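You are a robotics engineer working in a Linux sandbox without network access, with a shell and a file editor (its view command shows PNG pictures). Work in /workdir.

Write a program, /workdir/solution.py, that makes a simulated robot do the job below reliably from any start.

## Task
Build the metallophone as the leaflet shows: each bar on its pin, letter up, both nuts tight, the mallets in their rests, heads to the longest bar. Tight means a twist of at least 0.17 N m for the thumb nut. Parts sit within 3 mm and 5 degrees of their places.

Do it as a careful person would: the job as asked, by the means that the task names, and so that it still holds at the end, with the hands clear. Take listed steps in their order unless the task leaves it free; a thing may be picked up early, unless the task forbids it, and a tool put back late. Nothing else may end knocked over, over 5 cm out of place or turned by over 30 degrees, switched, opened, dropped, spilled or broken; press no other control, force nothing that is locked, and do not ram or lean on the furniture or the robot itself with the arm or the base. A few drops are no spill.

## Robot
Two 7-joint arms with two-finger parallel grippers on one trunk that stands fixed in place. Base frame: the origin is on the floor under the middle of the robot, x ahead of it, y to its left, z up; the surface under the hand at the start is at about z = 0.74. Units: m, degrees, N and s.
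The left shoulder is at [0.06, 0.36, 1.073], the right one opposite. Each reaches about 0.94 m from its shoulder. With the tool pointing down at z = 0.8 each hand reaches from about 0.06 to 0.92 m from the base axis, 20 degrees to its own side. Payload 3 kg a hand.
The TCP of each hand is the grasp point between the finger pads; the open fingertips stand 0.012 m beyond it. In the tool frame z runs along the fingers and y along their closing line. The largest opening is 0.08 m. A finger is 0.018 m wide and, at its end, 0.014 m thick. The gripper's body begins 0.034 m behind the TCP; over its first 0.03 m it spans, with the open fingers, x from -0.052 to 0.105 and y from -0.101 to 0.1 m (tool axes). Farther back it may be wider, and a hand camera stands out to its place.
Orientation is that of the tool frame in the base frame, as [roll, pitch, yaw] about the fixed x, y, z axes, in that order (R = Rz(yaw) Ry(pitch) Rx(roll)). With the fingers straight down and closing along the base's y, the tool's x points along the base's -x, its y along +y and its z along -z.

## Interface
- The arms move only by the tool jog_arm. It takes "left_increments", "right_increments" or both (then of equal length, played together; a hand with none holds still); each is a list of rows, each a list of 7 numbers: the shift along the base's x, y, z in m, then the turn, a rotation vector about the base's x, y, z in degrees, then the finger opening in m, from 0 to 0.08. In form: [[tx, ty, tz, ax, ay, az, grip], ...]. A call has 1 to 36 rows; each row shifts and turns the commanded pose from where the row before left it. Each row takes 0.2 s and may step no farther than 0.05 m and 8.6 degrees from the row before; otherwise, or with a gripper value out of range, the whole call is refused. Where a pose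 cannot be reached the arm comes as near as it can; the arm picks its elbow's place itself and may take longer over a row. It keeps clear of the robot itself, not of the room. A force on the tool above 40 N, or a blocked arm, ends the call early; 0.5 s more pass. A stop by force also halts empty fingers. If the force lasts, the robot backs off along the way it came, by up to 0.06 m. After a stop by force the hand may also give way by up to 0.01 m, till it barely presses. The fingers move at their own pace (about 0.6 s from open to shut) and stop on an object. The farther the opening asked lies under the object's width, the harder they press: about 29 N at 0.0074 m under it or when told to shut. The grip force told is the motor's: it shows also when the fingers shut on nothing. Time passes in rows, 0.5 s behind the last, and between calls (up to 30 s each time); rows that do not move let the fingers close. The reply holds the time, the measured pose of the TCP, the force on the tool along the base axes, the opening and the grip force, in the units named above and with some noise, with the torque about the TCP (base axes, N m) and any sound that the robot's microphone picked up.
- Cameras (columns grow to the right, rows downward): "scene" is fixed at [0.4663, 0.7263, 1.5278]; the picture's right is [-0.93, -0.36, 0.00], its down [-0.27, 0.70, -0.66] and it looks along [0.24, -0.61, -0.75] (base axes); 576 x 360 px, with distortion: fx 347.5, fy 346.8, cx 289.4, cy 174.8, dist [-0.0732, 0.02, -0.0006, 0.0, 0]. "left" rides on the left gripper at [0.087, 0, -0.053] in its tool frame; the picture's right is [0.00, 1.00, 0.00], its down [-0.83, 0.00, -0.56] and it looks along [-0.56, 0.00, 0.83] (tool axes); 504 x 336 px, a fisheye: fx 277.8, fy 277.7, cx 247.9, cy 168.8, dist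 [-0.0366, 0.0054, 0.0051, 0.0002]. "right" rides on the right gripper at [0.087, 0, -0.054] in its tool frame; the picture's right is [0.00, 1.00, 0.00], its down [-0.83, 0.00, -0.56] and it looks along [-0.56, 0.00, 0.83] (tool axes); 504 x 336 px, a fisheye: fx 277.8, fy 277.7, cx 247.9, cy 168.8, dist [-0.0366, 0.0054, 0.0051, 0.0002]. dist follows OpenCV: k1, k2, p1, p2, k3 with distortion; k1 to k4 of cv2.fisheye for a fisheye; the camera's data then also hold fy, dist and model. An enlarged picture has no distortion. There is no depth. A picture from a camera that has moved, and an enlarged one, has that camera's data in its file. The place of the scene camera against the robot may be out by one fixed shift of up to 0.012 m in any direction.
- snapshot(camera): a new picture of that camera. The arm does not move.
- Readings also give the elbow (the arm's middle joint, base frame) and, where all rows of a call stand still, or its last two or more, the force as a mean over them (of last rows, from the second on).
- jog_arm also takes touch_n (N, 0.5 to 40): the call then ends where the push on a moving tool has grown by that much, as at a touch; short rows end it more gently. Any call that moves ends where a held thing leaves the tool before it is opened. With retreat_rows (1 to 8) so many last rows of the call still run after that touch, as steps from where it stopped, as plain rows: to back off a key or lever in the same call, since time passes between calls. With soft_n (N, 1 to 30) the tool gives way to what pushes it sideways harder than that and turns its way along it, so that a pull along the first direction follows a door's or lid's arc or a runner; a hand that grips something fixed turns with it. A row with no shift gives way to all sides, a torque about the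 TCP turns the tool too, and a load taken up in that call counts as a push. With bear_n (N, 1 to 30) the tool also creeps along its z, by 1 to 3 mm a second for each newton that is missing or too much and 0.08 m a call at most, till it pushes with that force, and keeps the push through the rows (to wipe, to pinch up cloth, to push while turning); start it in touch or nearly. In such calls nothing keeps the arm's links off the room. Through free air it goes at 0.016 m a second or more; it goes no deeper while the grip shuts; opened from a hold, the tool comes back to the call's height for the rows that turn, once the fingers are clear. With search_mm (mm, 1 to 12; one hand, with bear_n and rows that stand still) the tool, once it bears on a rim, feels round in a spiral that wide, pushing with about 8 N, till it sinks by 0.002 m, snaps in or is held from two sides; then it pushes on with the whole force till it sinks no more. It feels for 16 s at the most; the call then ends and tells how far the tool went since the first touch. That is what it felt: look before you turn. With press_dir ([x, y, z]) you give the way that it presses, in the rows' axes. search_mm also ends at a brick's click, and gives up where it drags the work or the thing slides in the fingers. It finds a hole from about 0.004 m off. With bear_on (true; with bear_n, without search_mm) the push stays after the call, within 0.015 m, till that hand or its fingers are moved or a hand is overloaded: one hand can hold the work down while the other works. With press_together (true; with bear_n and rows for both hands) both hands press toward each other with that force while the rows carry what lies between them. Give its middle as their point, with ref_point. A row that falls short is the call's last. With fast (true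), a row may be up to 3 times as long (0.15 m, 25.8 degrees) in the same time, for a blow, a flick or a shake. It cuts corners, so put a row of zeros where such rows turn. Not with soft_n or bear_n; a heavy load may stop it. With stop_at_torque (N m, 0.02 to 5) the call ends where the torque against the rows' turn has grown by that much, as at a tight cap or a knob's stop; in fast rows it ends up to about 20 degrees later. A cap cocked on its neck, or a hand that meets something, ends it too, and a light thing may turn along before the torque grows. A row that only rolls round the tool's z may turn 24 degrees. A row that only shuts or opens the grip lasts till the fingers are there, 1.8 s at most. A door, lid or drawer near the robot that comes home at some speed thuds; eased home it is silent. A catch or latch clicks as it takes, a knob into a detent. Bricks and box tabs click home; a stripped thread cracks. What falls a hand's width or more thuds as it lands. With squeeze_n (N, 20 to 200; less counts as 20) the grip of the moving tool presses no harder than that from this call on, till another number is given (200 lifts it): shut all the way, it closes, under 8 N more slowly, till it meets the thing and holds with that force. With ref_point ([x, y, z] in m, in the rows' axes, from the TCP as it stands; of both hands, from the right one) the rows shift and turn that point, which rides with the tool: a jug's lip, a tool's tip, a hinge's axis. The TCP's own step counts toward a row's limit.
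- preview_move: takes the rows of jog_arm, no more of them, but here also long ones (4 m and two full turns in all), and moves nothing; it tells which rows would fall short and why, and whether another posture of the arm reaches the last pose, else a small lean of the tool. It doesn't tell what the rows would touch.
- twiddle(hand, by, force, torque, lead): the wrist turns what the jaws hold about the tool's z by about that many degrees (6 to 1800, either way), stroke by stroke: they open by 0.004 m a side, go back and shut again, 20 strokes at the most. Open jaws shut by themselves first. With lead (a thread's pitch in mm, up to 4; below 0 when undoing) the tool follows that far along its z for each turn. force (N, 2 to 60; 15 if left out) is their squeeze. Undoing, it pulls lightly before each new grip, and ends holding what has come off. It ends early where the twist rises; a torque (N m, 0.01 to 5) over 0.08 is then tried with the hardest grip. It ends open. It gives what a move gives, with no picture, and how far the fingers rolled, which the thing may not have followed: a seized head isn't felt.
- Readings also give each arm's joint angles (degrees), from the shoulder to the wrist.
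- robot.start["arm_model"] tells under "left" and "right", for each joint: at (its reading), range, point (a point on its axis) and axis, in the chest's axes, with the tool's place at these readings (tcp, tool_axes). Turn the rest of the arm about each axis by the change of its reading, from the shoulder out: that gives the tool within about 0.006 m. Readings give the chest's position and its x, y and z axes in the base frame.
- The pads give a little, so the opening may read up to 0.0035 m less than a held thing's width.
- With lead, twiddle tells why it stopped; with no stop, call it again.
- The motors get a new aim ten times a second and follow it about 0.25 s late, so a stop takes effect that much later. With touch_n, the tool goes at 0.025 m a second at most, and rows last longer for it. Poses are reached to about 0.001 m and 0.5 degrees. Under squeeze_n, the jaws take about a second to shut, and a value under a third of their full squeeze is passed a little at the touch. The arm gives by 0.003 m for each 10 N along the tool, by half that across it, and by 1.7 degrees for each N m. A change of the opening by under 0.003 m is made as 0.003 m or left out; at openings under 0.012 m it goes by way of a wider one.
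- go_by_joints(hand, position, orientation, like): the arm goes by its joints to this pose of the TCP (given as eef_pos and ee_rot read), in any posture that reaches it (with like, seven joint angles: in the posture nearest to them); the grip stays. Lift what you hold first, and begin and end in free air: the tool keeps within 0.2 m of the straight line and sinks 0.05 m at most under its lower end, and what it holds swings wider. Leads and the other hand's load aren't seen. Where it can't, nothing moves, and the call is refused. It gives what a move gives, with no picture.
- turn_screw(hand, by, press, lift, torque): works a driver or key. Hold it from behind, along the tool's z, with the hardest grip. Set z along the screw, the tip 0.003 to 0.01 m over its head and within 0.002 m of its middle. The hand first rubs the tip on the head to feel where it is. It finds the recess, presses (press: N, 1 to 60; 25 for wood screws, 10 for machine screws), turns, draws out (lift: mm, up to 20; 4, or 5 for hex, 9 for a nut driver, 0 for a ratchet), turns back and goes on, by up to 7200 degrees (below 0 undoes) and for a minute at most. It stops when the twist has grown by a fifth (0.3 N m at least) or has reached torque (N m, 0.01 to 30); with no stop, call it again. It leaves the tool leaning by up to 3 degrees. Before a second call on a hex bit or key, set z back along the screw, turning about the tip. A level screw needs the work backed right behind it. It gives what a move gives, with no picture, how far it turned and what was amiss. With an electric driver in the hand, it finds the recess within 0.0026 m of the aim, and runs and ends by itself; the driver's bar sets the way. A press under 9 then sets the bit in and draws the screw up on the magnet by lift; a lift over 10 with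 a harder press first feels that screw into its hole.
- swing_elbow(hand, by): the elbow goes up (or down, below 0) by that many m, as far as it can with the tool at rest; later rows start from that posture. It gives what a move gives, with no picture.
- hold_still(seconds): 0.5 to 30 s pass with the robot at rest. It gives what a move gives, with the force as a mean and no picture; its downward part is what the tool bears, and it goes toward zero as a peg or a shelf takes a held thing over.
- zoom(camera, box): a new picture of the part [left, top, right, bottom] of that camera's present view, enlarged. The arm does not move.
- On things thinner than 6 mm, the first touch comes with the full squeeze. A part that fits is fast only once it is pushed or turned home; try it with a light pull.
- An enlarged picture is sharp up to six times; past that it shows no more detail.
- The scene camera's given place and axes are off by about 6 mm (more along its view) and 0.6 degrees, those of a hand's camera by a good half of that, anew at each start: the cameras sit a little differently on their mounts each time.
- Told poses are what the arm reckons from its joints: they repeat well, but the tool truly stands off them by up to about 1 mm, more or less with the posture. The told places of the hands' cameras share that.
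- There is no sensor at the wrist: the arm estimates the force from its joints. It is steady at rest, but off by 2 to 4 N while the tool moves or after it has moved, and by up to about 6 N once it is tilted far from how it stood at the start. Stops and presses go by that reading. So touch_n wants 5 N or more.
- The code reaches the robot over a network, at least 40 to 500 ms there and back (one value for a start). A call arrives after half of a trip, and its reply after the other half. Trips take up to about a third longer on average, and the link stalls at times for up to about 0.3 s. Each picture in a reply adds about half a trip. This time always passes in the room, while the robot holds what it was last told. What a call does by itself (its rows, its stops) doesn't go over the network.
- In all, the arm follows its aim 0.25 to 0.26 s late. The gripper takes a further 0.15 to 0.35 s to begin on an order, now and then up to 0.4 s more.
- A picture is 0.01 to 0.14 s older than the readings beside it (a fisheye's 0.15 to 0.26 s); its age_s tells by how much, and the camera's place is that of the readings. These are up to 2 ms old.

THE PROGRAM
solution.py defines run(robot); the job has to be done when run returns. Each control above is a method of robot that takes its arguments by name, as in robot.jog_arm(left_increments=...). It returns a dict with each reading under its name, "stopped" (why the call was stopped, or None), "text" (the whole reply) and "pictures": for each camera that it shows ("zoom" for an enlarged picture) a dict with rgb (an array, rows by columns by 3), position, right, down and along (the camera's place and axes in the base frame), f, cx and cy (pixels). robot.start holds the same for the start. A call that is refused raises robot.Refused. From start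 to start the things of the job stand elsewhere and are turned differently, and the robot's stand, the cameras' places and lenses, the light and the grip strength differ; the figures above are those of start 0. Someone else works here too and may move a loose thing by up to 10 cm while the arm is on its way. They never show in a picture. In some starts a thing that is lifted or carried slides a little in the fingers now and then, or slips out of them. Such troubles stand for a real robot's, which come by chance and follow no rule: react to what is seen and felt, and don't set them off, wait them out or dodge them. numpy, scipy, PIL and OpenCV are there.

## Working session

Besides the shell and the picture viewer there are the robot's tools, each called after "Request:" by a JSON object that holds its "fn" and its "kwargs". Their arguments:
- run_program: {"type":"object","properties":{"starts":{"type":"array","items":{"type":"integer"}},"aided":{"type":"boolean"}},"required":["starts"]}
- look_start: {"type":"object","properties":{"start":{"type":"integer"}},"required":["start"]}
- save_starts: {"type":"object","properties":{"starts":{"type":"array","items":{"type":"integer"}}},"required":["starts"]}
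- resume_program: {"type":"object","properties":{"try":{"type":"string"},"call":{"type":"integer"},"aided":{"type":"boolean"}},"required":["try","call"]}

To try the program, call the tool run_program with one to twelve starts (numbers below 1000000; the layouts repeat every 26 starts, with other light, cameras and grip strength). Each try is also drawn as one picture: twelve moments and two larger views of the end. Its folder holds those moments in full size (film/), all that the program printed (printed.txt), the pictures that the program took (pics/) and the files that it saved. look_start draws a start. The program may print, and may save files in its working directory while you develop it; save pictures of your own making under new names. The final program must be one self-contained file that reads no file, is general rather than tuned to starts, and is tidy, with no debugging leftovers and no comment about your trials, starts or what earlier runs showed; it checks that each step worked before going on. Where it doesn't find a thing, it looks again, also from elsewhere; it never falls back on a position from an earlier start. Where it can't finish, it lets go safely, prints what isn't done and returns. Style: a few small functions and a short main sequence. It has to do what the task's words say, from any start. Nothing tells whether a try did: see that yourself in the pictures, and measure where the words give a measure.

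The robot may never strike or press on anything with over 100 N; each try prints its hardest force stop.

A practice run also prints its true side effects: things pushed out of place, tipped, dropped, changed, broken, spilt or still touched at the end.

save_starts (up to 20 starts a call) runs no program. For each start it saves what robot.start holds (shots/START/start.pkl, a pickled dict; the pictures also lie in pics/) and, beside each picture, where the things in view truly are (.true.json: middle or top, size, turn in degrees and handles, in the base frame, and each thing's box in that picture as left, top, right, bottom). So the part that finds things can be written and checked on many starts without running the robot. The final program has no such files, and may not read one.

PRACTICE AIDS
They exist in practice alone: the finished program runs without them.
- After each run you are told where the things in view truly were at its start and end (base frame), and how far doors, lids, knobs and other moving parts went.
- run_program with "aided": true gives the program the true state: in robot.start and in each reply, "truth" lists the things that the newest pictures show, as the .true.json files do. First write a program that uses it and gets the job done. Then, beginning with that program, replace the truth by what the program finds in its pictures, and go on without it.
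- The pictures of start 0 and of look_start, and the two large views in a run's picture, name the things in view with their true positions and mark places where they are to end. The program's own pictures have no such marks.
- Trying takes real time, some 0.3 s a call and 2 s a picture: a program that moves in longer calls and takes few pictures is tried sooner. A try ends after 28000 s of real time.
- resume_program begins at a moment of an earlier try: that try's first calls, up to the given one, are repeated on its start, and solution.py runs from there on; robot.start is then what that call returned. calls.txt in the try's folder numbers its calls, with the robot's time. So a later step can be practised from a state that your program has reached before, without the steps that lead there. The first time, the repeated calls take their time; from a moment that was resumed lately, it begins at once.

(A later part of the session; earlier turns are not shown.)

View /workdir/runs/041_start27/fit001.jpg

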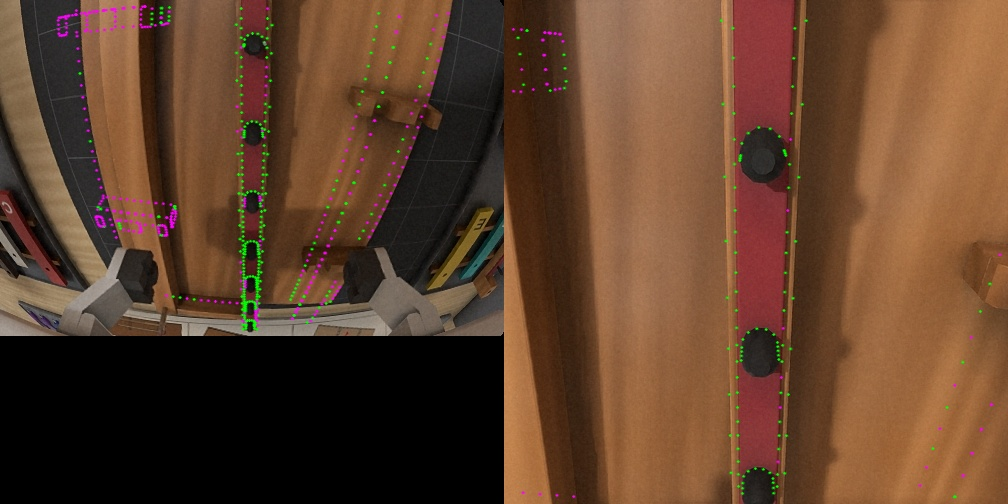

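```bash
cd /workdir && wc -l src/*.py && cat src/a_geom.py src/b_model.py src/c_parts.py
```

```text
   80 src/a_geom.py
  106 src/b_model.py
  126 src/c_parts.py
  211 src/d_view.py
  159 src/e_arm.py
  244 src/f_find.py
  397 src/g_job.py
   74 src/z_dev.py
 1397 total
"""Builds the metallophone as its leaflet shows, with the two hand cameras as the only sensors of place.

Every part is an edge model that is fitted to pictures. A part's own axes are: x along it (toward
a bar's hole or a mallet's head), z up, origin in the middle of its underside. Poses are 4 x 4
matrices in the base frame, in metres; the drawings of the parts are in millimetres.
"""
from contextlib import suppress
from itertools import product

import cv2
import numpy as np
from scipy.spatial.transform import Rotation

MM = 1e-3
TABLE = 0.74
UP = np.array([0.0, 0.0, 1.0])


# ---------------------------------------------------------------- poses

def pose(at=(0, 0, 0), yaw=0.0, pitch=0.0, roll=0.0):
    T = np.eye(4)
    T[:3, :3] = Rotation.from_euler("xyz", [roll, pitch, yaw], degrees=True).as_matrix()
    T[:3, 3] = at
    return T


def pose_mm(x=0.0, y=0.0, z=0.0, **turn):
    return pose(np.array([x, y, z]) * MM, **turn)


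def twist(step):
    """The pose of a shift and a rotation vector (m, rad)."""
    T = pose(step[:3])
    T[:3, :3] = Rotation.from_rotvec(step[3:]).as_matrix()
    return T


def gap(A, B):
    """The shift and rotation vector that lead from A to B, in A's axes."""
    D = inv(A) @ B
    return np.r_[D[:3, 3], Rotation.from_matrix(D[:3, :3]).as_rotvec()]


def inv(T):
    return np.linalg.inv(T)


def apply(T, points):
    return np.asarray(points) @ T[:3, :3].T + T[:3, 3]


def raised(T, dz):
    return pose((0, 0, dz)) @ T


def yaw_of(T):
    return np.degrees(np.arctan2(T[1, 0], T[0, 0]))


def tilt_of(T):
    return np.degrees(np.arccos(np.clip(T[2, 2], -1, 1)))


def settled(T):
    """The pose made level, unless it truly leans."""
    return pose(T[:3, 3], yaw_of(T)) if tilt_of(T) < 4 else T


def wrap(angle):
    return (angle + 180) % 360 - 180


def unit(v):
    return v / (np.linalg.norm(v, axis=-1, keepdims=True) + 1e-12)


def spread(mm, degrees):
    """Standard deviations of a pose: three shifts, three turns."""
    return np.r_[np.broadcast_to(mm, 3) * MM, np.radians(np.broadcast_to(degrees, 3))]


# ---------------------------------------------------------------- drawings of the parts

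class Model:
    """A part as points along its edges, boxes that make up its bulk, and patches of its paint.

    An edge row holds: place, tangent, radius (of a round body's outline), the normals of the face
    that the edge bounds and of the face beyond it. `paint` tells the colour inside each edge.
    """

    def __init__(self):
        self.rows, self.paint, self.boxes, self.patches = np.zeros((0, 13)), np.zeros(0, object), [], []

    def add(self, paint, place, tangent, radius=0.0, face=(0, 0, 0), beyond=(0, 0, 0)):
        place = np.atleast_2d(place) * MM
        columns = [np.broadcast_to(v, (len(place), n)) for v, n in
                   ((unit(np.asarray(tangent, float)), 3), (radius * MM, 1), (face, 3), (beyond, 3))]
        self.rows = np.vstack([self.rows, np.hstack([place] + columns)])
        self.paint = np.r_[self.paint, [paint] * len(place)]

    def line(self, paint, a, b, step, **more):
        a, b = np.asarray(a, float), np.asarray(b, float)
        n = max(4, round(np.linalg.norm(b - a) / step))
        self.add(paint, a + np.outer((np.arange(n) + 0.5) / n, b - a), b - a, **more)

    def solid(self, middle, size, yaw=0.0):
        self.boxes.append((pose_mm(*middle, yaw=yaw), np.array(size) * MM / 2))

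    def box(self, paint, middle, size, yaw=0.0, step=4.0, flat=False):
        """A box; with `flat`, only the rim of its top."""
        self.solid(middle, size, yaw)
        axes = pose(yaw=yaw)[:3, :3].T
        sides = [(s * axes[i], size[i] / 2, i) for i in range(3) for s in (1, -1)]
        for face, depth, i in sides[4:5] if flat else sides:
            for beyond, width, j in sides:
                if i != j:
                    centre = middle + face * depth + beyond * width
                    half = np.cross(face, beyond) * size[3 - i - j] / 2
                    self.line(paint, centre - half, centre + half, step, face=face, beyond=-face if flat else beyond)

    def circle(self, paint, middle, radius, count=16, rim=None):
        """A level circle: a hole, or the "top" or "foot" rim of a cylinder."""
        turn = (np.arange(count) + 0.5) * 2 * np.pi / count
        out = np.c_[np.cos(turn), np.sin(turn), 0 * turn]
        face, beyond = {None: (UP, -UP), "top": (UP, out), "foot": (out, -UP)}[rim]
        self.add(paint, middle + radius * out, np.cross(UP, out), face=face, beyond=beyond)

    def rod(self, paint, a, b, radius, step):
        self.line(paint, a, b, step, radius=radius)
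        self.line(paint, b, a, step, radius=radius)

    def post(self, paint, x, y, foot, shoulder, tip, radius):
        """An upright cylinder with a tapered tip."""
        self.rod(paint, (x, y, foot), (x, y, shoulder), radius, 2.0)
        self.circle(paint, (x, y, foot), radius, 12, "foot")
        self.solid((x, y, (foot + tip) / 2), (1.4 * radius, 1.4 * radius, tip - foot))

    def ball(self, paint, middle, radius, count=32):
        turn = np.arange(count) * 2 * np.pi / count
        self.add(paint, np.tile(middle, (count, 1)), np.c_[np.cos(turn), np.sin(turn), 0 * turn], radius)
        self.solid(middle, [1.4 * radius] * 3)

    def patch(self, paint, middle, size, weight=1.0, yaw=0.0, margin=4.0):
        """A level patch to search for: for each of its four sides, spots just inside and just outside."""
        inner, outer = np.maximum(np.array(size) / 2 - margin, 1.5), np.array(size) / 2 + margin
        long, short = np.linspace(-1, 1, 3 + int(size[0] ** 0.5 / 2)) * inner[0], np.array([-1, 0, 1]) * inner[1]
        sides = ([[[(x, s * edge[1], 0) for x in long] for edge in (inner, outer)] for s in (-1, 1)]
                 + [[[(s * edge[0], y, 0) for y in short] for edge in (inner, outer)] for s in (-1, 1)])
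        T = pose_mm(*middle, yaw=yaw)
        self.patches.append((paint, T[2, 3], weight, [apply(T, np.array(side) * MM) for side in sides]))

    def solids(self, T):
        return [(T @ box, half) for box, half in self.boxes]

    def join(self, other, T):
        """Takes in another model that stands at T."""
        rows = other.rows.copy()
        for i in (0, 3, 7, 10):
            rows[:, i:i + 3] = rows[:, i:i + 3] @ T[:3, :3].T + T[:3, 3] * (i == 0)
        self.rows, self.paint = np.vstack([self.rows, rows]), np.r_[self.paint, other.paint]
        self.boxes += other.solids(T)

    def edges(self, T, view, hiders=()):
        """The edge points that show in the view: place, outward direction, paint, and whether on the outline."""
        R, eye = T[:3, :3].T, view.eye
        place, tangent = apply(T, self.rows[:, :3]), self.rows[:, 3:6] @ R
        sight = unit(place - eye)
        out = unit(np.cross(sight, tangent))
        place = place + out * self.rows[:, 6:7]
        shows = view.shows(place, 6) & (np.sum(self.rows[:, 7:10] @ R * sight, 1) <= 0)
        outline = np.sum(self.rows[:, 10:13] @ R * sight, 1) >= 0
        for boxes, margin in ((view.hand, 2.0), (self.solids(T), -0.3), (hiders, 1.0)):
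            shows[shows] = ~hidden(place[shows], eye, boxes, margin * MM)
        return place[shows], out[shows], self.paint[shows], outline[shows]


def hidden(points, eye, boxes, margin):
    """Whether the line from `eye` to each point runs through one of the boxes."""
    hit = np.zeros(len(points), bool)
    for T, half in boxes:
        start, ray = (eye - T[:3, 3]) @ T[:3, :3], (points - eye) @ T[:3, :3] + 1e-12
        a, b = (-half - margin - start) / ray, (half + margin - start) / ray
        enter, leave = np.minimum(a, b).max(1), np.maximum(a, b).min(1)
        hit |= (enter < leave) & (enter < 1) & (leave > 0)
    return hit


BARS = dict(red=150.0, orange=141.4, yellow=134.2, green=130.0, teal=122.6, blue=116.0, purple=109.0, white=106.0)
HOLE = 0.276                    # a bar's hole lies this share of its length from its middle
PITCH, STUD_X, STUD_Y = 38.0, 170.0, 72.0
WALL_Y, WALL_SLOPE = 1.3, 0.091  # the frame's slanting front wall
WALL_YAW = np.degrees(np.arctan(WALL_SLOPE))


def draw_frame():
    """x runs from the longest bar's end to the shortest's, y toward the studs."""
    m = Model()
    m.box("wood", (0, 0, 5), (370, 220, 10), step=8)
    m.box("wood", (0, STUD_Y, 22), (370, 22, 24), step=8)
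    m.box("wood", (0, WALL_Y, 27.5), (370, 14, 35), WALL_YAW, step=12, flat=True)
    m.box("felt", (0, WALL_Y, 46.5), (321.3, 10, 3), WALL_YAW, flat=True)
    for x in np.arange(-4, 5) * PITCH:
        m.post("black", x, WALL_Y + WALL_SLOPE * x, 48, 56, 60, 3.9)
    for end in (-1, 1):
        m.solid((end * 179, 35 + end * 8, 25), (12, 70 - end * 16, 30))
        m.solid((end * STUD_X, STUD_Y, 61.5), (4.2, 4.2, 55))
        m.rod("steel", (end * STUD_X, STUD_Y, 50), (end * STUD_X, STUD_Y, 87), 3.0, 2.0)
    for x in (-85, 50):
        m.box("wood", (x, -80, 17), (10, 58.8, 14), step=6)
        for y, width in ((-104.6, 5.5), (-80, 16.7), (-55.4, 5.5)):
            m.box("wood", (x, y, 28), (10, width, 8), flat=True)
    m.patch("wood", (0, 0, 15), (370, 220), 0.5, margin=14)
    m.patch("felt", (0, WALL_Y, 48), (321, 10), 0.5, WALL_YAW)
    return m


def draw_rail():
    m = Model()
    m.box("wood", (0, 0, 5.4), (312, 18, 10.8))
    m.box("felt", (0, 0, 12.4), (312, 12, 3.2), flat=True)
    for end in (-1, 1):
        m.box("wood", (end * STUD_X, 0, 16.5), (28, 18, 33))
        m.circle("black", (end * STUD_X, 0, 33), 3.75)
        m.patch("wood", (end * STUD_X, 0, 28), (28, 18), 0.2)
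    for x in (np.arange(8) - 3.5) * PITCH:
        m.post("black", x, 0, 14, 26, 29.5, 2.0)
    m.patch("felt", (0, 0, 14), (312, 12), 0.6)
    return m


def draw_strip():
    m = Model()
    m.box("walnut", (0, 0, 5), (368, 18, 10))
    for end in (-1, 1):
        m.circle("black", (end * STUD_X, 0, 10), 3.75)
    m.patch("walnut", (0, 0, 10), (368, 18))
    return m


def draw_bar(colour):
    m, length = Model(), BARS[colour]
    m.box(colour, (0, 0, 3), (length, 25, 6), step=3)
    m.circle("hole", (HOLE * length, 0, 6), 3.13)
    m.patch(colour, (0, 0, 6), (length, 25), margin=3.5)
    return m


def draw_nut():
    """A twelve-sided disc on a collar that doesn't show."""
    m = Model()
    m.circle("brass", (0, 0, 13), 12.3, 36, "top")
    m.circle("brass", (0, 0, 3.9), 12.3, 36, "foot")
    m.circle("hole", (0, 0, 13), 3.2)
    m.solid((0, 0, 8.45), (17, 17, 9.1))
    m.patch("brass", (0, 0, 10), (20, 20), margin=5)
    return m


def draw_mallet():
    """The origin lies on the shaft's axis."""
    m = Model()
    m.rod("birch", (-115, 0, 0), (92, 0, 0), 4.0, 4.0)
    m.line("birch", (-115, 2, 3.7), (-115, -2, 3.7), 1.0)
    m.solid((-11.5, 0, 0), (207, 5.6, 5.6))
    m.ball("red", (104, 0, 0), 11.0)
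    m.patch("red", (104, 0, 0), (19, 19), 0.6, margin=5)
    m.patch("birch", (-11, 0, 0), (208, 8), 0.4)
    return m


def draw_stud():
    m = Model()
    m.rod("steel", (0, 0, 1), (0, 0, 9.5), 3.05, 1.0)
    m.circle("steel", (0, 0, 0), 3.05, 16, "foot")
    m.circle("steel", (0, 0, 12), 2.0, 16, "top")
    return m


class Part:
    """A part: how it is held, where it belongs on the frame, and where it was last seen.

    Lengths are in mm. The fingertips go down to one of the heights `tips` at one of the places `holds`
    along it, the best first. It is lined up `hover` over its seat. `rest` is a place on the frame that
    both hands reach, `sights` are places along it that want a close look, `turns` leave it looking the same.
    """

    def __init__(self, name, model, width, tips, holds, seat=None, rest=None, hover=0, sights=(), turns=(0,)):
        self.name, self.model, self.width, self.tips, self.holds = name, model, width * MM, tips, holds
        self.seat, self.rest, self.hover, self.sights, self.turns = seat, rest, hover * MM, sights, turns
        self.kind, self.pose, self.seated = name.split()[-1], None, False
        self.sure = 0.4 if self.kind in ("frame", "strip") else 0.5     # the least support of a true fit; their edges are faint


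def list_parts():
    """In the leaflet's order."""
    on_rests, ends = pose_mm(0, -80, 32), (-STUD_X, STUD_X)
    parts = [Part("pin rail", draw_rail(), 18, (-6, 0.5), (19, -19, 57, -57, 95, -95), pose_mm(0, STUD_Y, 34), on_rests, 61,
                  turns=(0, 180))]
    for i, (colour, length) in enumerate(BARS.items()):
        seat = pose_mm((i - 3.5) * PITCH, STUD_Y - HOLE * length, 48, yaw=90)
        parts.append(Part(colour + " bar", draw_bar(colour), 25, (-1, 1.5, 2.8), (0, -12, 12, -25, 25), seat,
                          pose_mm(125, -78, 10, yaw=90), 20))
    parts.append(Part("keeper strip", draw_strip(), 18, (-6, 0.5, 4), (0, -30, 30, -60, 60), pose_mm(0, STUD_Y, 67), on_rests, 28,
                      ends, (0, 180)))
    for x in ends:
        parts.append(Part("thumb nut", draw_nut(), 24.5, (3.2, 8.5), (0,), pose_mm(x, STUD_Y, 77), pose_mm(120, -65, 10), 22,
                          turns=range(0, 360, 30)))
    for y in (-65, -95):
        seat = pose_mm(0, y, 28, yaw=180)
        parts.append(Part("mallet", draw_mallet(), 8, (-10, -3.5), (30, 10, -10, -25, 55), seat, seat, 14, (104,)))
    return parts
```

```bash
cd /workdir && cat src/d_view.py src/e_arm.py
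```

```text
# ---------------------------------------------------------------- pictures

# log(R/G), log(B/G) and log brightness
PAINTS = dict(red=(1.02, -0.12, 4.15), orange=(0.6, -0.74, 4.45), yellow=(0.19, -1.12, 4.55), green=(-0.59, -0.65, 4.3),
              teal=(-0.83, -0.05, 4.45), blue=(-0.3, 0.52, 4.3), purple=(0.47, 0.65, 4.5), white=(0.05, -0.08, 5.0),
              wood=(0.4, -0.53, 4.4), felt=(0.82, -0.04, 4.0), walnut=(0.29, -0.22, 3.75), birch=(0.13, -0.26, 4.8),
              brass=(0.27, -1.08, 4.25), black=(0.05, 0.0, 3.2), grey=(0.0, 0.01, 4.1))
GLOSS = dict(brass=[(0.03, -0.75, 5.25), (0.0, -0.04, 5.7)], walnut=[(0.19, -0.13, 3.85)])    # where they mirror the light


class Camera:
    """What is learnt about a camera: how it sits on its mount against the place that is told, and its colour cast."""

    def __init__(self):
        self.mount, self.cast = np.eye(4), np.zeros(3)

    def balance(self, views):
        """Shifts the cast till the table, the frame and the trays in the views have their known colours."""
        tints = np.vstack([view.tints[:220:4, 100:400:4].reshape(-1, 3) for view in views])
        for _ in range(12):
            weights = {paint: likeness(tints - self.cast, PAINTS[paint]) ** 3 for paint in ("birch", "wood", "grey")}
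            self.cast = np.mean([w @ (tints - PAINTS[paint]) / w.sum() for paint, w in weights.items()], 0)


def likeness(tints, paint):
    """How much each tint looks like the paint (0 to 1); hue counts most, as gloss pales a colour."""
    u, v, _ = paint
    du, dv, light = np.moveaxis(tints - paint, -1, 0)
    depth = np.hypot(u, v)
    paler = (du * u + dv * v) / depth / max(0.085, 0.35 * depth)
    hue = (du * v - dv * u) / depth / max(0.085, 0.17 * depth)
    return (1 / (1 + paler ** 2 + hue ** 2 + (light / 0.6) ** 2)).astype(np.float32)


def told_pose(picture):
    T = pose(picture["position"])
    T[:3, :3] = Rotation.from_matrix(np.array([picture["right"], picture["down"], picture["along"]]).T).as_matrix()
    return T


def project(lens, T, points):
    q = (points - T[:3, 3]) @ T[:3, :3]
    if lens.get("model") == "fisheye":
        side = np.hypot(q[..., 0], q[..., 1]) + 1e-12
        angle = np.arctan2(side, q[..., 2])
        scale = angle * np.polyval([*lens["dist"][::-1], 1], angle ** 2) / side
    else:
        scale = 1 / np.maximum(q[..., 2], 1e-6)
    return q[..., :2] * scale[..., None] * (lens["f"], lens.get("fy", lens["f"])) + (lens["cx"], lens["cy"])


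class View:
    """One picture, with the boxes of the hand that stand in it."""

    def __init__(self, picture, camera, hand=()):
        self.lens, self.camera, self.hand, self.told = picture, camera, list(hand), told_pose(picture)
        self.rgb = cv2.GaussianBlur(picture["rgb"].astype(np.float32), (0, 0), 0.7)
        r, g, b = np.moveaxis(np.log(cv2.GaussianBlur(self.rgb, (0, 0), 0.8) + 4), 2, 0)
        self.tints, self.likenesses = np.dstack([r - g, b - g, (r + g + b) / 3]), {}

    @property
    def pose(self):
        return self.told @ self.camera.mount

    @property
    def eye(self):
        return self.pose[:3, 3]

    def pixels(self, points):
        return project(self.lens, self.pose, points)

    def shows(self, points, border=3):
        uv = self.pixels(points)
        return np.all((uv > border) & (uv < np.array(self.rgb.shape[1::-1]) - 1 - border), -1)

    def read(self, image, points):
        """The image's values at a two-dimensional array of points."""
        uv = self.pixels(points).astype(np.float32)
        return cv2.remap(image, uv[..., 0], uv[..., 1], cv2.INTER_LINEAR, borderMode=cv2.BORDER_REPLICATE)

    def likeness(self, paint):
        if paint not in self.likenesses:
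            looks = [PAINTS[paint]] + GLOSS.get(paint, [])
            self.likenesses[paint] = np.max([likeness(self.tints - self.camera.cast, look) for look in looks], 0)
        return self.likenesses[paint]


def find_edges(view, model, T, reach, hiders=()):
    """Looks across each of the model's edges for the nearest strong step in colour; from afar, for its paint's end.

    Gives the edge points, their outward directions, how far out the step lies, how clear it is
    (0 to 1) and the size of a pixel there.
    """
    place, out, paint, outline = model.edges(T, view, hiders)
    by_paint = reach > 2 * MM
    keep = outline & np.isin(paint, list(PAINTS)) if by_paint else slice(None)
    place, out, paint = place[keep], out[keep], paint[keep]
    if not len(place):
        return place, out, np.zeros(0), np.zeros(0), np.zeros(0)
    pixel = 1e-5 / np.linalg.norm(view.pixels(place + 1e-5 * out) - view.pixels(place), axis=1)
    span = np.maximum(reach, 1.5 * pixel)
    count = int(np.clip(np.median(span / pixel) * 2, 4, 24))
    ticks = np.arange(-count - 1, count + 2) / count
    across = place[:, None] + (ticks * span[:, None])[..., None] * out[:, None]
    lever = (np.maximum(pixel * (1 + by_paint), span / count)[:, None] * out)[:, None]
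    along = (np.cross(out, unit(place - view.eye)) * 1.5 * pixel[:, None])[:, None]

    def fall(image, rows=slice(None)):
        return sum(view.read(image, (across + k * along - lever)[rows])
                   - view.read(image, (across + k * along + lever)[rows]) for k in range(-2, 3)) / 5

    if by_paint:
        strength = np.zeros(across.shape[:2])
        for name in set(paint):
            strength[paint == name] = 70 * np.maximum(fall(view.likeness(name), paint == name), 0)
    else:
        strength = np.linalg.norm(fall(view.rgb), axis=2)
    before, here, after = strength[:, :-2], strength[:, 1:-1], strength[:, 2:]
    merit = np.where((here >= before) & (here >= after), here / (here + 25) * np.exp(-ticks[1:-1] ** 2), 0)
    best = np.arange(len(place)), merit.argmax(1)
    bend = np.minimum(before[best] - 2 * here[best] + after[best], -1e-6)
    offset = (ticks[1:-1][best[1]] + np.clip((before[best] - after[best]) / bend / 2, -1, 1) / count) * span
    grain = 10 if by_paint else 3.5 + view.read(view.rgb, place[None])[0].mean(1) / 20
    clear = np.where(merit[best] > 0, here[best] ** 2 / (here[best] ** 2 + grain ** 2), 0)
    return place, out, offset, clear, pixel


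def leverage(T, place, out):
    """How far each edge point moves outward for a small shift or turn of T in its own axes."""
    return np.hstack([out @ T[:3, :3], np.cross(place - T[:3, 3], out) @ T[:3, :3]])


def fit(items, views, reach, hiders=(), camera=None):
    """Fits the poses of items (model, guess, spread) to the views, and with them the mount of `camera`.

    The guesses may be out by `reach` (mm).
    """
    guesses = [guess for _, guess, _ in items] + ([camera.mount] if camera else [])
    firmness = np.concatenate([s for _, _, s in items] + ([spread(5, 0.5)] if camera else [])) ** -2
    poses = guesses
    for reach in [reach * MM] + [r * MM for r in (14, 9, 6, 4, 3, 2, 1.4, 0.9, 0.6) if r <= reach]:
        rows, offsets, weights, scatter = [], [], [], []
        for view in views:
            for i, (model, _, _) in enumerate(items):
                place, out, offset, clear, pixel = find_edges(view, model, poses[i], reach, hiders)
                row = np.zeros((len(place), len(firmness)))
                row[:, 6 * i:6 * i + 6] = leverage(poses[i], place, out)
                if camera:
                    row[:, -6:] = -leverage(view.pose, place, out)
                rows.append(row)
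                offsets.append(offset)
                weights.append(clear / (0.2 * MM + reach / 3 + pixel) ** 2)
                scatter.append(np.maximum(reach / 4, pixel / 2))
        rows, offsets, weights, scatter = map(np.concatenate, (rows, offsets, weights, scatter))
        back = np.concatenate([gap(T, guess) for T, guess in zip(poses, guesses)])
        step = np.zeros(len(firmness))
        for slack in (4, 2, 1, 1, 1):
            weighted = rows.T * weights / (1 + ((offsets - rows @ step) / scatter / slack) ** 2) ** 2
            step = np.linalg.solve(weighted @ rows + np.diag(firmness), weighted @ offsets + firmness * back)
        poses = [T @ twist(s) for T, s in zip(poses, step.reshape(-1, 6))]
        if camera:
            camera.mount = poses[-1]
    return poses[:len(items)]


def support(model, T, views, hiders=()):
    """The share of the model's visible edges that the views bear out; its ends count as much as its sides."""
    found = [find_edges(view, model, T, 1.5 * MM, hiders)[1:] for view in views]
    out, offset, clear, pixel = map(np.concatenate, zip(*found))
    if len(pixel) < 15:
        return 0.0
    weight = 1 / (0.2 * MM + pixel) / np.mean(1 / (0.2 * MM + pixel))
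    borne = weight * (np.abs(offset) < 0.25 * MM + 0.6 * pixel) * np.clip(3 * clear - 0.5, 0, 1)
    ends = np.abs(out @ T[:3, 0]) > np.abs(out @ T[:3, 1])
    return (borne.mean() + min((borne[k].sum() + 3 * borne.mean()) / (weight[k].sum() + 3) for k in (ends, ~ends))) / 2


def plan(views, paint, cells):
    """How much each of a grid of points looks like the paint, mostly as seen from above it."""
    total, weight = 0.0, 1e-4
    for view in views:
        clear = view.shows(cells) & ~hidden(cells.reshape(-1, 3), view.eye, view.hand, 0.0).reshape(cells.shape[:2])
        steep = clear * unit(view.eye - cells)[..., 2] ** 8
        total, weight = total + steep * view.read(view.likeness(paint), cells), weight + steep
    return (total / weight).astype(np.float32)


def search(model, views, low, high, z, yaws, count, cell=2.5 * MM):
    """The level poses at height z, between the corners low and high, where the model's paint shows best."""
    pad = int(np.linalg.norm(model.rows[:, :2], axis=1).max() / cell) + 12
    nx, ny = ((np.array(high) - low) / cell).astype(int)
    grid = np.dstack([*np.mgrid[-pad:nx + pad, -pad:ny + pad] * cell, np.zeros((nx + 2 * pad, ny + 2 * pad))])
    scores = np.ones((len(yaws), nx, ny), np.float32)
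    for paint, level, weight, sides in model.patches:
        layer = plan(views, paint, grid + (*low, z + level))
        for score, yaw in zip(scores, yaws):
            contrast = []
            for side in sides:
                steps = np.round(apply(pose(yaw=yaw), side)[..., :2] / cell).astype(int) + pad
                inside, outside = (sum(layer[i:i + nx, j:j + ny] for i, j in spots) / len(spots) for spots in steps)
                contrast.append(inside - outside)
            blend = 0.35 * np.min(contrast[:2], 0) + 0.5 * np.min(contrast, 0) + 0.15 * np.mean(contrast, 0)
            score *= (np.maximum(blend, 0) + 0.02) ** weight
    best, turn, found = scores.max(0), scores.argmax(0), []
    for _ in range(count):
        i, j = np.unravel_index(best.argmax(), best.shape)
        found.append((best[i, j], pose((low[0] + i * cell, low[1] + j * cell, z), yaws[turn[i, j]])))
        best[max(i - 12, 0):i + 13, max(j - 12, 0):j + 13] = -1
    return found


# ---------------------------------------------------------------- the arms

FLIP = pose(roll=180)   # from the tool's axes to the hand's: x toward the camera, z away from the fingertips
WIDE = 0.08
REACH = 0.708           # the farthest that the wrist is sent from the shoulder
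TRAVEL = TABLE + 0.13   # the height of the TCP on its way
TWIST = 0.28            # N m; what the nuts are tightened to, with room for the error of the reading


def hand_boxes(T, opening):
    """Fingers, body and camera of a hand at T."""
    m = Model()
    for side in (-1, 1):
        m.solid((0, side * (opening / MM / 2 + 7), -2), (18, 14, 20))
        m.solid((0, side * (opening / MM / 2 + 14), 21), (22, 26, 26))
    m.solid((0, 0, 66), (66, 204, 64))
    m.solid((-35, 0, 72), (34, 40, 56))
    m.solid((85, 0, 66), (56, 60, 64))
    return m.solids(T)


class Arm:
    def __init__(self, robot, side):
        self.robot, self.side, self.sign = robot, side, 1 if side == "left" else -1
        self.shoulder = np.array([0.06, 0.36 * self.sign, robot.start["chest position"][2]])
        self.home = pose((0.66, 0.55 * self.sign, 1.02), 180)
        self.note(robot.start)
        self.aim, self.opening, self.camera = self.at, WIDE, Camera()
        self.lens = robot.start["pictures"][side]
        self.lens_place = inv(self.at) @ told_pose(self.lens)

    def note(self, reply):
        roll, pitch, yaw = reply[self.side + "_ee_rot"]
        self.at = pose(reply[self.side + "_eef_pos"], yaw, pitch, roll) @ FLIP
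        self.width, self.twist = reply[self.side + "_width"], reply[self.side + "_torque"][2]
        self.joints = reply[self.side + "_joint angles"]
        self.force = np.array(reply[self.side + "_contact_force"])  #dev
        return reply

    def easy_yaw(self, T):
        """The hand's yaw at T that leaves the wrist's joint in the middle of its range."""
        out = T[:3, 3] - self.shoulder
        return np.degrees(np.arctan2(out[1], out[0])) + 180 - 45 * self.sign

    def heading(self, T):
        """The hand's yaw, counted so that the wrist's joint never passes its stop; and how far that joint is turned."""
        middle = self.easy_yaw(T)
        turn = wrap(np.degrees(np.arctan2(-T[0, 1], T[1, 1])) - middle)
        return middle + turn, abs(turn)

    def stretch(self, T):
        """How far the wrist is from the shoulder with the hand at T."""
        flange = T[:3, 3] + 0.207 * T[:3, 2] - self.shoulder
        up = flange @ T[:3, 2]
        return np.hypot(np.linalg.norm(flange - up * T[:3, 2]) - 0.088, up)

    def reaches(self, T):
        return 0.25 < self.stretch(T) < REACH and self.heading(T)[1] < 156

    def jog(self, poses, **options):
        """Runs through the poses, a row for each; tells whether nothing stopped the hand.

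        The robot takes steps only, so `aim` keeps count of them and is drawn toward the readings.
        """
        for first in range(0, len(poses), 36):
            rows = []
            for T in poses[first:first + 36]:
                shift = np.round(T[:3, 3] - self.aim[:3, 3], 4)
                turn = Rotation.from_matrix(T[:3, :3] @ self.aim[:3, :3].T).as_rotvec(degrees=True)
                rows.append([*map(float, shift), *map(float, turn), float(self.opening)])
                self.aim = pose(self.aim[:3, 3] + shift - T[:3, 3]) @ T
            reply = self.note(self.robot.jog_arm(**{self.side + "_increments": rows}, **options))
            if reply["stopped"] or "out of reach" in reply["text"]:
                self.aim = self.at
                return False
            self.aim = self.aim @ twist(gap(self.aim, self.at) / 4)
        return True

    def path(self, start, goal, step=0.035):
        """Poses straight to the goal, easing in and out, at most `step` apart."""
        yaws = [self.heading(T)[0] for T in (start, goal)]
        leans = [gap(pose(T[:3, 3], yaw), T)[3:] for T, yaw in zip((start, goal), yaws)]
        way, turn = goal[:3, 3] - start[:3, 3], yaws[1] - yaws[0]
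        angle = abs(turn) + np.degrees(np.linalg.norm(leans[1] - leans[0]))
        count = int(1.3 * max(np.linalg.norm(way) / step, angle / 8)) + 1
        even = np.arange(1, count + 1) / count
        return [pose(start[:3, 3] + s * way, yaws[0] + s * turn) @ twist(np.r_[0, 0, 0, leans[0] + s * (leans[1] - leans[0])])
                for s in even - 0.3 * np.sin(2 * np.pi * even) / (2 * np.pi)]

    def move(self, goal, step=0.035, **options):
        return self.jog(self.path(self.aim, goal, step) + [goal], **options)

    def feel(self, goal, step=0.003):
        """Slowly to the goal; stops at a touch."""
        return self.move(goal, step, touch_n=8)

    def stir(self, goal, radius):
        """Down to the goal along a tight spiral, which shakes a hole off any ledge that it meets."""
        count = int(8 * (self.aim[2, 3] - goal[2, 3]) / 0.0015) + 8
        steps = np.arange(1, count + 1)
        radii = radius * np.minimum(np.minimum(steps, count - steps) / 6, 1)
        shifts = np.c_[radii * np.cos(steps * np.pi / 4), radii * np.sin(steps * np.pi / 4),
                       (self.aim[2, 3] - goal[2, 3]) * (1 - steps / count)]
        return self.jog([pose(shift) @ goal for shift in shifts], touch_n=16)

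    def travel(self, goal):
        """Up, across and down to the goal; a turn that would overstretch the arm is made nearer to the shoulder."""
        stops = []
        if np.linalg.norm(gap(self.aim, goal) / spread(25, 8)) > 1:
            ends = [raised(T, max(TRAVEL - T[2, 3], 0)) for T in (self.aim, goal)]
            if max(map(self.stretch, self.path(*ends))) > max(REACH, *map(self.stretch, ends)) + 0.004:
                near = ends[1][:3, 3] + 0.15 * unit((self.shoulder - goal[:3, 3]) * (1, 1, 0))
                stops = [pose(near - T[:3, 3]) @ T for T in ends]
                log("DETOUR", *ends)  #dev
            stops = ends[:1] * int(self.aim[2, 3] < TRAVEL - 0.005) + stops + ends[1:] * int(goal[2, 3] < TRAVEL - 0.005)
        return all(self.move(T) for T in stops + [goal])

    def park(self):
        if np.linalg.norm((self.aim - self.home)[:3, 3]) > 0.02:
            self.travel(self.home)

    def unwind(self):
        """Takes up the first posture again once the upper arm has crept round, which would bring the shoulder to its stop."""
        if abs(self.joints[2]) > 55:
            log("UNWIND", self.side, self.joints)  #dev
            self.park()
            with suppress(self.robot.Refused):
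                self.note(self.robot.go_by_joints(hand=self.side, position=self.home[:3, 3].tolist(), orientation=[180, 0, 180],
                                                  like=self.robot.start[self.side + "_joint angles"]))
                self.aim = self.at

    def grip(self, opening):
        self.opening = float(np.clip(opening, 0, WIDE))
        self.jog([self.aim])

    def turn(self, degrees):
        """Turns the hand about its own axis; gives the twist that it then reads."""
        self.jog([self.aim @ pose(yaw=degrees)])
        return self.twist

    def twiddle(self, degrees):
        """Runs a nut down, and ends open; tells whether the twist stopped it."""
        reply = self.note(self.robot.twiddle(hand=self.side, by=degrees, lead=1.0, torque=TWIST))
        self.aim, self.opening = self.at, self.width
        return bool(reply["stopped"])

    def look(self, point=None, size=0.0, wide=True):
        """A whole picture, and an enlarged one that is about `size` across at the point."""
        hand = hand_boxes(self.at, self.width)[:5]
        pictures = [self.robot.snapshot(camera=self.side)["pictures"][self.side]] if wide else []
        if point is not None:
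            T = self.at @ self.lens_place
            half = np.clip(self.lens["f"] * size / 2 / np.linalg.norm(point - T[:3, 3]), 42, 150)
            middle = np.clip(project(self.lens, T, point), half, np.array(self.lens["rgb"].shape[1::-1]) - half)
            box = [int(v) for v in (*(middle - half), *(middle + half))]
            pictures.append(self.robot.zoom(camera=self.side, box=box)["pictures"]["zoom"])
        return [View(picture, self.camera, hand) for picture in pictures]
```

```bash
cd /workdir && cat src/f_find.py
```

```text
# ---------------------------------------------------------------- finding things

LOOSE = spread(8, (3, 3, 5))                    # how far a lying part may be from its guess
LEVEL = spread((5, 5, 1), (0.03, 0.03, 2))      # the frame stands flat on the table
CLOSE = spread((1, 1, 0.1), (0.03, 0.03, 0.15))  # for the last bit of a fit
HELD = [spread((0.5, 0.5, 3), (0.5, 1, 0.5)), spread((2, 1, 6), (1, 4, 1)), spread((8, 2, 8), (3, 12, 3))]
LIFTS = (0, 22, 44)                             # mm; a lost part may lie on a tray, on the frame or on the bars


class Mishap(Exception):
    """A step went wrong in a way that another attempt may mend; `lost` has to be looked for first."""

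    def __init__(self, reason, lost=None):
        super().__init__(reason)
        self.lost = lost


class Unfinished(Exception):
    """A step can't be done."""


class Bench:
    """The arms, the frame and the parts."""

    def __init__(self, robot):
        self.arms = [Arm(robot, "left"), Arm(robot, "right")]
        self.frame, self.parts = Part("frame", draw_frame(), 14, (22, 29), (0, -19, 19, -38, 38, -57, 57)), list_parts()
        self.rail, self.bars, self.strip = self.parts[0], self.parts[1:9], self.parts[9]
        self.nuts, self.mallets, self.surroundings = self.parts[10:12], self.parts[12:], []

    def use(self, arm):
        """Gets an arm with an empty hand ready, and sends the other one out of its way."""
        for other in self.arms:
            if other is not arm:
                other.park()
        arm.unwind()
        return arm

    def model(self, part):
        """The frame's own edges are faint, so it is drawn with all that sits on it."""
        if part is not self.frame:
            return part.model
        whole = draw_frame()
        for other in self.parts:
            if other.seated:
                whole.join(other.model, other.seat)
        return whole

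    def solids(self, but=None):
        things = [p for p in [self.frame] + self.parts if p is not but and p.pose is not None]
        return [box for p in things for box in p.model.solids(p.pose)]

    def over_frame(self, T):
        return self.frame.pose is not None and np.all(np.abs(inv(self.frame.pose) @ T)[:2, 3] < (0.2, 0.125))

    def note(self, part, T):
        """Takes down a part's pose; what sits on the frame goes with it."""
        if part is self.frame and part.pose is not None:
            for other in self.parts:
                if other.seated:
                    other.pose = T @ inv(part.pose) @ other.pose
        part.pose = T


def best_fit(model, starts, views, hiders):
    """The fit that the views bear out best, and its support, from starts (guess, slack, reach); the first have a small lead."""
    fits = [fit([(model, guess, slack)], views, reach, hiders)[0] for guess, slack, reach in starts]
    supports = np.array([support(model, T, views, hiders) for T in fits])
    best = np.argmax(supports - 0.06 * np.linspace(0, 1, len(fits)))
    return fits[best], supports[best]


def other_ways(part):
    """More starts for a fit: a long part may lie farther along its line, and a nut may lean on a rim, whichever way."""
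    if part.kind != "nut":
        return [(part.pose @ pose_mm(x), LOOSE, 6) for x in (-10, 10, -20, 20) if part.kind != "frame"]
    middle = pose(apply(part.pose, (0, 0, 6.5 * MM)), yaw_of(part.pose))
    return [(middle @ pose(yaw=way, pitch=22) @ pose_mm(z=-6.5, yaw=-way), spread(8, (8, 8, 5)), 9) for way in range(0, 360, 45)]


def measure(bench, part, views, reaches=(2, 4, 9), slacks=(LOOSE,) * 3, more=()):
    """Fits the part to the views, where it may be out by one of `reaches`; tells whether they show it."""
    hiders = bench.solids(but=part)
    if part is bench.frame:
        guess = pose((*part.pose[:2, 3], TABLE), yaw_of(part.pose))
        loose = [box for p in bench.parts if p.pose is not None and not p.seated for box in p.model.solids(p.pose)]
        T, sure = best_fit(bench.model(part), [(guess, LEVEL, reach) for reach in reaches], views, loose)
        T = fit([(part.model, T, CLOSE)], views, 1.4, hiders)[0]
    else:
        T, sure = best_fit(part.model, [*((part.pose, *start) for start in zip(slacks, reaches)), *more], views, hiders)
    dbg_fit(part, views, T, part.pose, sure, hiders)  #dev
    if sure > part.sure:
        bench.note(part, T)
    return sure > part.sure


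def find_stud(bench, nut, views):
    """The nut's seat by the tip of its stud."""
    seat = bench.frame.pose @ nut.seat
    starts = [(seat @ pose_mm(x, y), spread((1.5, 1.5, 0.05), 0.01), 1.4) for x, y in product((0, -1.7, 1.7, -3.4, 3.4), repeat=2)]
    T, sure = best_fit(draw_stud(), starts, views, nut.model.solids(nut.pose))
    log("stud", round(sure, 2), gap(seat, T)[:3] * 1000, T)  #dev
    return T if sure > 0.6 else seat


def lettering(bar, T, view):
    """How far the colours where the bar's letter belongs stand out from those of its plain middle."""
    end = -BARS[bar.name.split()[0]] / 2
    letter, plain = (view.read(view.rgb, apply(T, np.dstack([*np.mgrid[x - 5:x + 5, -6:7], np.full((10, 13), 6)]) * MM))
                     for x in (end + 15, end + 42))
    return np.linalg.norm(letter - np.median(plain, (0, 1)), axis=2).mean() / np.linalg.norm(np.median(plain, (0, 1)))


def candidates(bench, part, views, low=(0.5, -0.65), high=(1.0, 0.78), lifts=(0,)):
    """Where the part may lie in the views, about one of `lifts` (mm) higher than on a tray: (merit, pose), the best first."""
    yaws = np.arange(0, 360 if part.kind == "mallet" else 180, {"nut": 180, "bar": 4}.get(part.kind, 1.5))
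    heights = [TABLE] if part is bench.frame else TABLE + (np.array(lifts) + {"nut": 5, "mallet": 16}.get(part.kind, 11)) * MM
    slack = LEVEL * (2, 2, 3, 1, 1, 2) if part is bench.frame else spread((10, 10, 5), (2, 2, 5)) * len(lifts)
    twins = [p.pose for p in bench.parts if p.name == part.name and p is not part and p.pose is not None]
    model, found = bench.model(part), []
    for score, guess in [hit for z in heights for hit in search(model, views, low, high, z, yaws, 8) if hit[0] > 0.08]:
        if guess[2, 3] > heights[0] and not bench.over_frame(guess):
            continue
        view = max(views, key=lambda v: v.shows(guess[:3, 3], 30) + unit(v.eye - guess[:3, 3])[2])
        for turn in (0, 180) if part is bench.frame else (0,):
            T = fit([(model, guess @ pose(yaw=turn), slack)], [view], 9)[0]
            merit = support(model, T, [view]) + min(score, 0.4)
            if part.kind == "bar":
                T = max((T, T @ pose(yaw=180)), key=lambda way: lettering(part, way, view))
            if all(np.linalg.norm((T - twin)[:3, 3]) > 0.018 for twin in twins):
                found.append((merit, T))
    return sorted(found, key=lambda hit: -hit[0])


def recognise(bench, part, views, **where):
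    """Searches the views for the part; tells whether they show it."""
    merit, T = (candidates(bench, part, views, **where) + [(0, None)])[0]
    log("recognise", part.name, round(merit, 2), T, dbg_err(part, T) if merit else "")  #dev
    if merit > part.sure + 0.15:
        bench.note(part, T)
    return merit > part.sure + 0.15


def overview(bench, x=0.63):
    """Pictures of the whole table from above."""
    views = []
    for arm, ys in zip(bench.arms, ((0.48, 0.26, 0.05), (-0.36, -0.14))):
        bench.use(arm).grip(WIDE)
        for y in ys:
            arm.travel(pose((x, y, TABLE + 0.29), 180))
            views += arm.look()
    return views


def calibrate(bench, arm):
    """Learns how the hand's camera sits, from close looks at the nearest bars from four sides."""
    bars = [p for p in bench.bars if p.pose is not None]
    bars = sorted(bars, key=lambda p: np.linalg.norm(p.pose[:3, 3] - arm.shoulder))[:4]
    if not bars:
        return False
    middle, views = pose(bars[0].pose[:3, 3]), []
    straight = arm.heading(middle)[0] - wrap(arm.heading(middle)[0] - 180 + 45 * arm.sign)
    for turn, lean in ((-120, 0), (-40, -22), (60, 0), (130, -22)):
        bench.use(arm).travel(middle @ pose(yaw=straight + turn, pitch=lean) @ pose_mm(z=110))
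        views += arm.look(middle[:3, 3], 0.15)
    for reach in (9, 2):
        poses = fit([(p.model, settled(p.pose), spread(8, (0.2, 0.2, 3))) for p in bars], views, reach, camera=arm.camera)
        for bar, T in zip(bars, poses):
            bar.pose = T
    log("calibrate", arm.side, (gap(np.eye(4), arm.camera.mount) / spread(1, 1)).round(2), [round(support(bars[0].model, bars[0].pose, [v]), 2) for v in views], *[p.pose for p in bars])  #dev
    return all(support(bars[0].model, bars[0].pose, [view]) > bars[0].sure for view in views[::2])


def survey(bench):
    """Calibrates both cameras and finds everything; the room beside the far ends of the trays counts as taken."""
    todo = list(bench.arms)
    for _ in range(3):
        views = overview(bench)
        for arm in bench.arms:
            arm.camera.balance([view for view in views if view.camera is arm.camera])
        for bar in bench.bars:
            recognise(bench, bar, views)
        todo = [arm for arm in todo if not calibrate(bench, arm)]
        if not todo:
            break
    else:
        raise Unfinished("the cameras could not be calibrated")
    for part in [bench.frame] + bench.parts:
        recognise(bench, part, views)
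    for a, b in (bench.nuts, bench.mallets):
        if a.pose is not None and b.pose is not None and a.pose[1, 3] < b.pose[1, 3]:
            a.pose, b.pose = b.pose, a.pose
    ys = [part.pose[1, 3] for part in bench.parts if part.pose is not None]
    bench.surroundings = [(pose((1.3, y, TABLE)), np.array([0.49, 0.5, 0.15])) for y in (min(ys) - 0.535, max(ys) + 0.535)]


def look_at(bench, arm, point, height, size, across=(0, 0, 0)):
    """Takes pictures of a point from the nearest place that shows it well, looking square to `across`."""
    places = [pose((*point[:2], max(point[2] + height, TRAVEL)), yaw) @ pose_mm(back)
              for yaw in range(0, 360, 15) for back in np.array((0, 40, 80, 130)) + (height - 0.1) * 500]
    options = [(3000 * np.linalg.norm((T[:3, 3] - point)[:2]) + 250 * abs(T[:3, 0] @ across) + 300 * (a is not arm)
                + abs(a.heading(T)[0] - a.heading(a.aim)[0]), i, a) for i, T in enumerate(places) for a in bench.arms if a.reaches(T)]
    if not options:
        return []
    _, i, arm = min(options, key=lambda option: option[0])
    bench.use(arm).opening = WIDE
    arm.travel(places[i])
    return arm.look(point, size)


def look_over(bench, arm, part, places, size):
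    """Close looks at places along a part; at a mallet from the side, which shows best where it ends."""
    across = part.pose[:3, 0] * (part.kind == "mallet")
    return [view for x in places for view in look_at(bench, arm, apply(part.pose, (x * MM, 0, 0)), 0.1, size, across)]


def look_round(bench, arm, part, T):
    """Searches for the part round T, from above; tells whether it is there."""
    views = look_at(bench, arm, np.r_[T[:2, 3], TABLE], 0.26, 0.3)
    return bool(views) and recognise(bench, part, views[:1], low=T[:2, 3] - 0.14, high=T[:2, 3] + 0.14, lifts=LIFTS)


def locate(bench, arm, part):
    """Looks for a part that isn't where it was: round that place first, then all over the table."""
    if part.pose is not None and look_round(bench, arm, part, part.pose):
        return
    for x in (0.63, 0.72, 0.55):
        if any(look_round(bench, arm, part, T) for _, T in candidates(bench, part, overview(bench, x), lifts=LIFTS)[:3]):
            return
    raise Unfinished(f"the {part.name} is nowhere to be seen")


def inspect(bench, arm, part):
    """Looks closely where a part has come to lie."""
    for _ in range(4):
        views = look_over(bench, arm, part, (0, *part.sights), 0.12)
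        if views and part is not bench.frame:
            measure(bench, bench.frame, views)
        if views and measure(bench, part, views):
            return
        locate(bench, arm, part)
    raise Unfinished(f"the {part.name} can't be made out")
```

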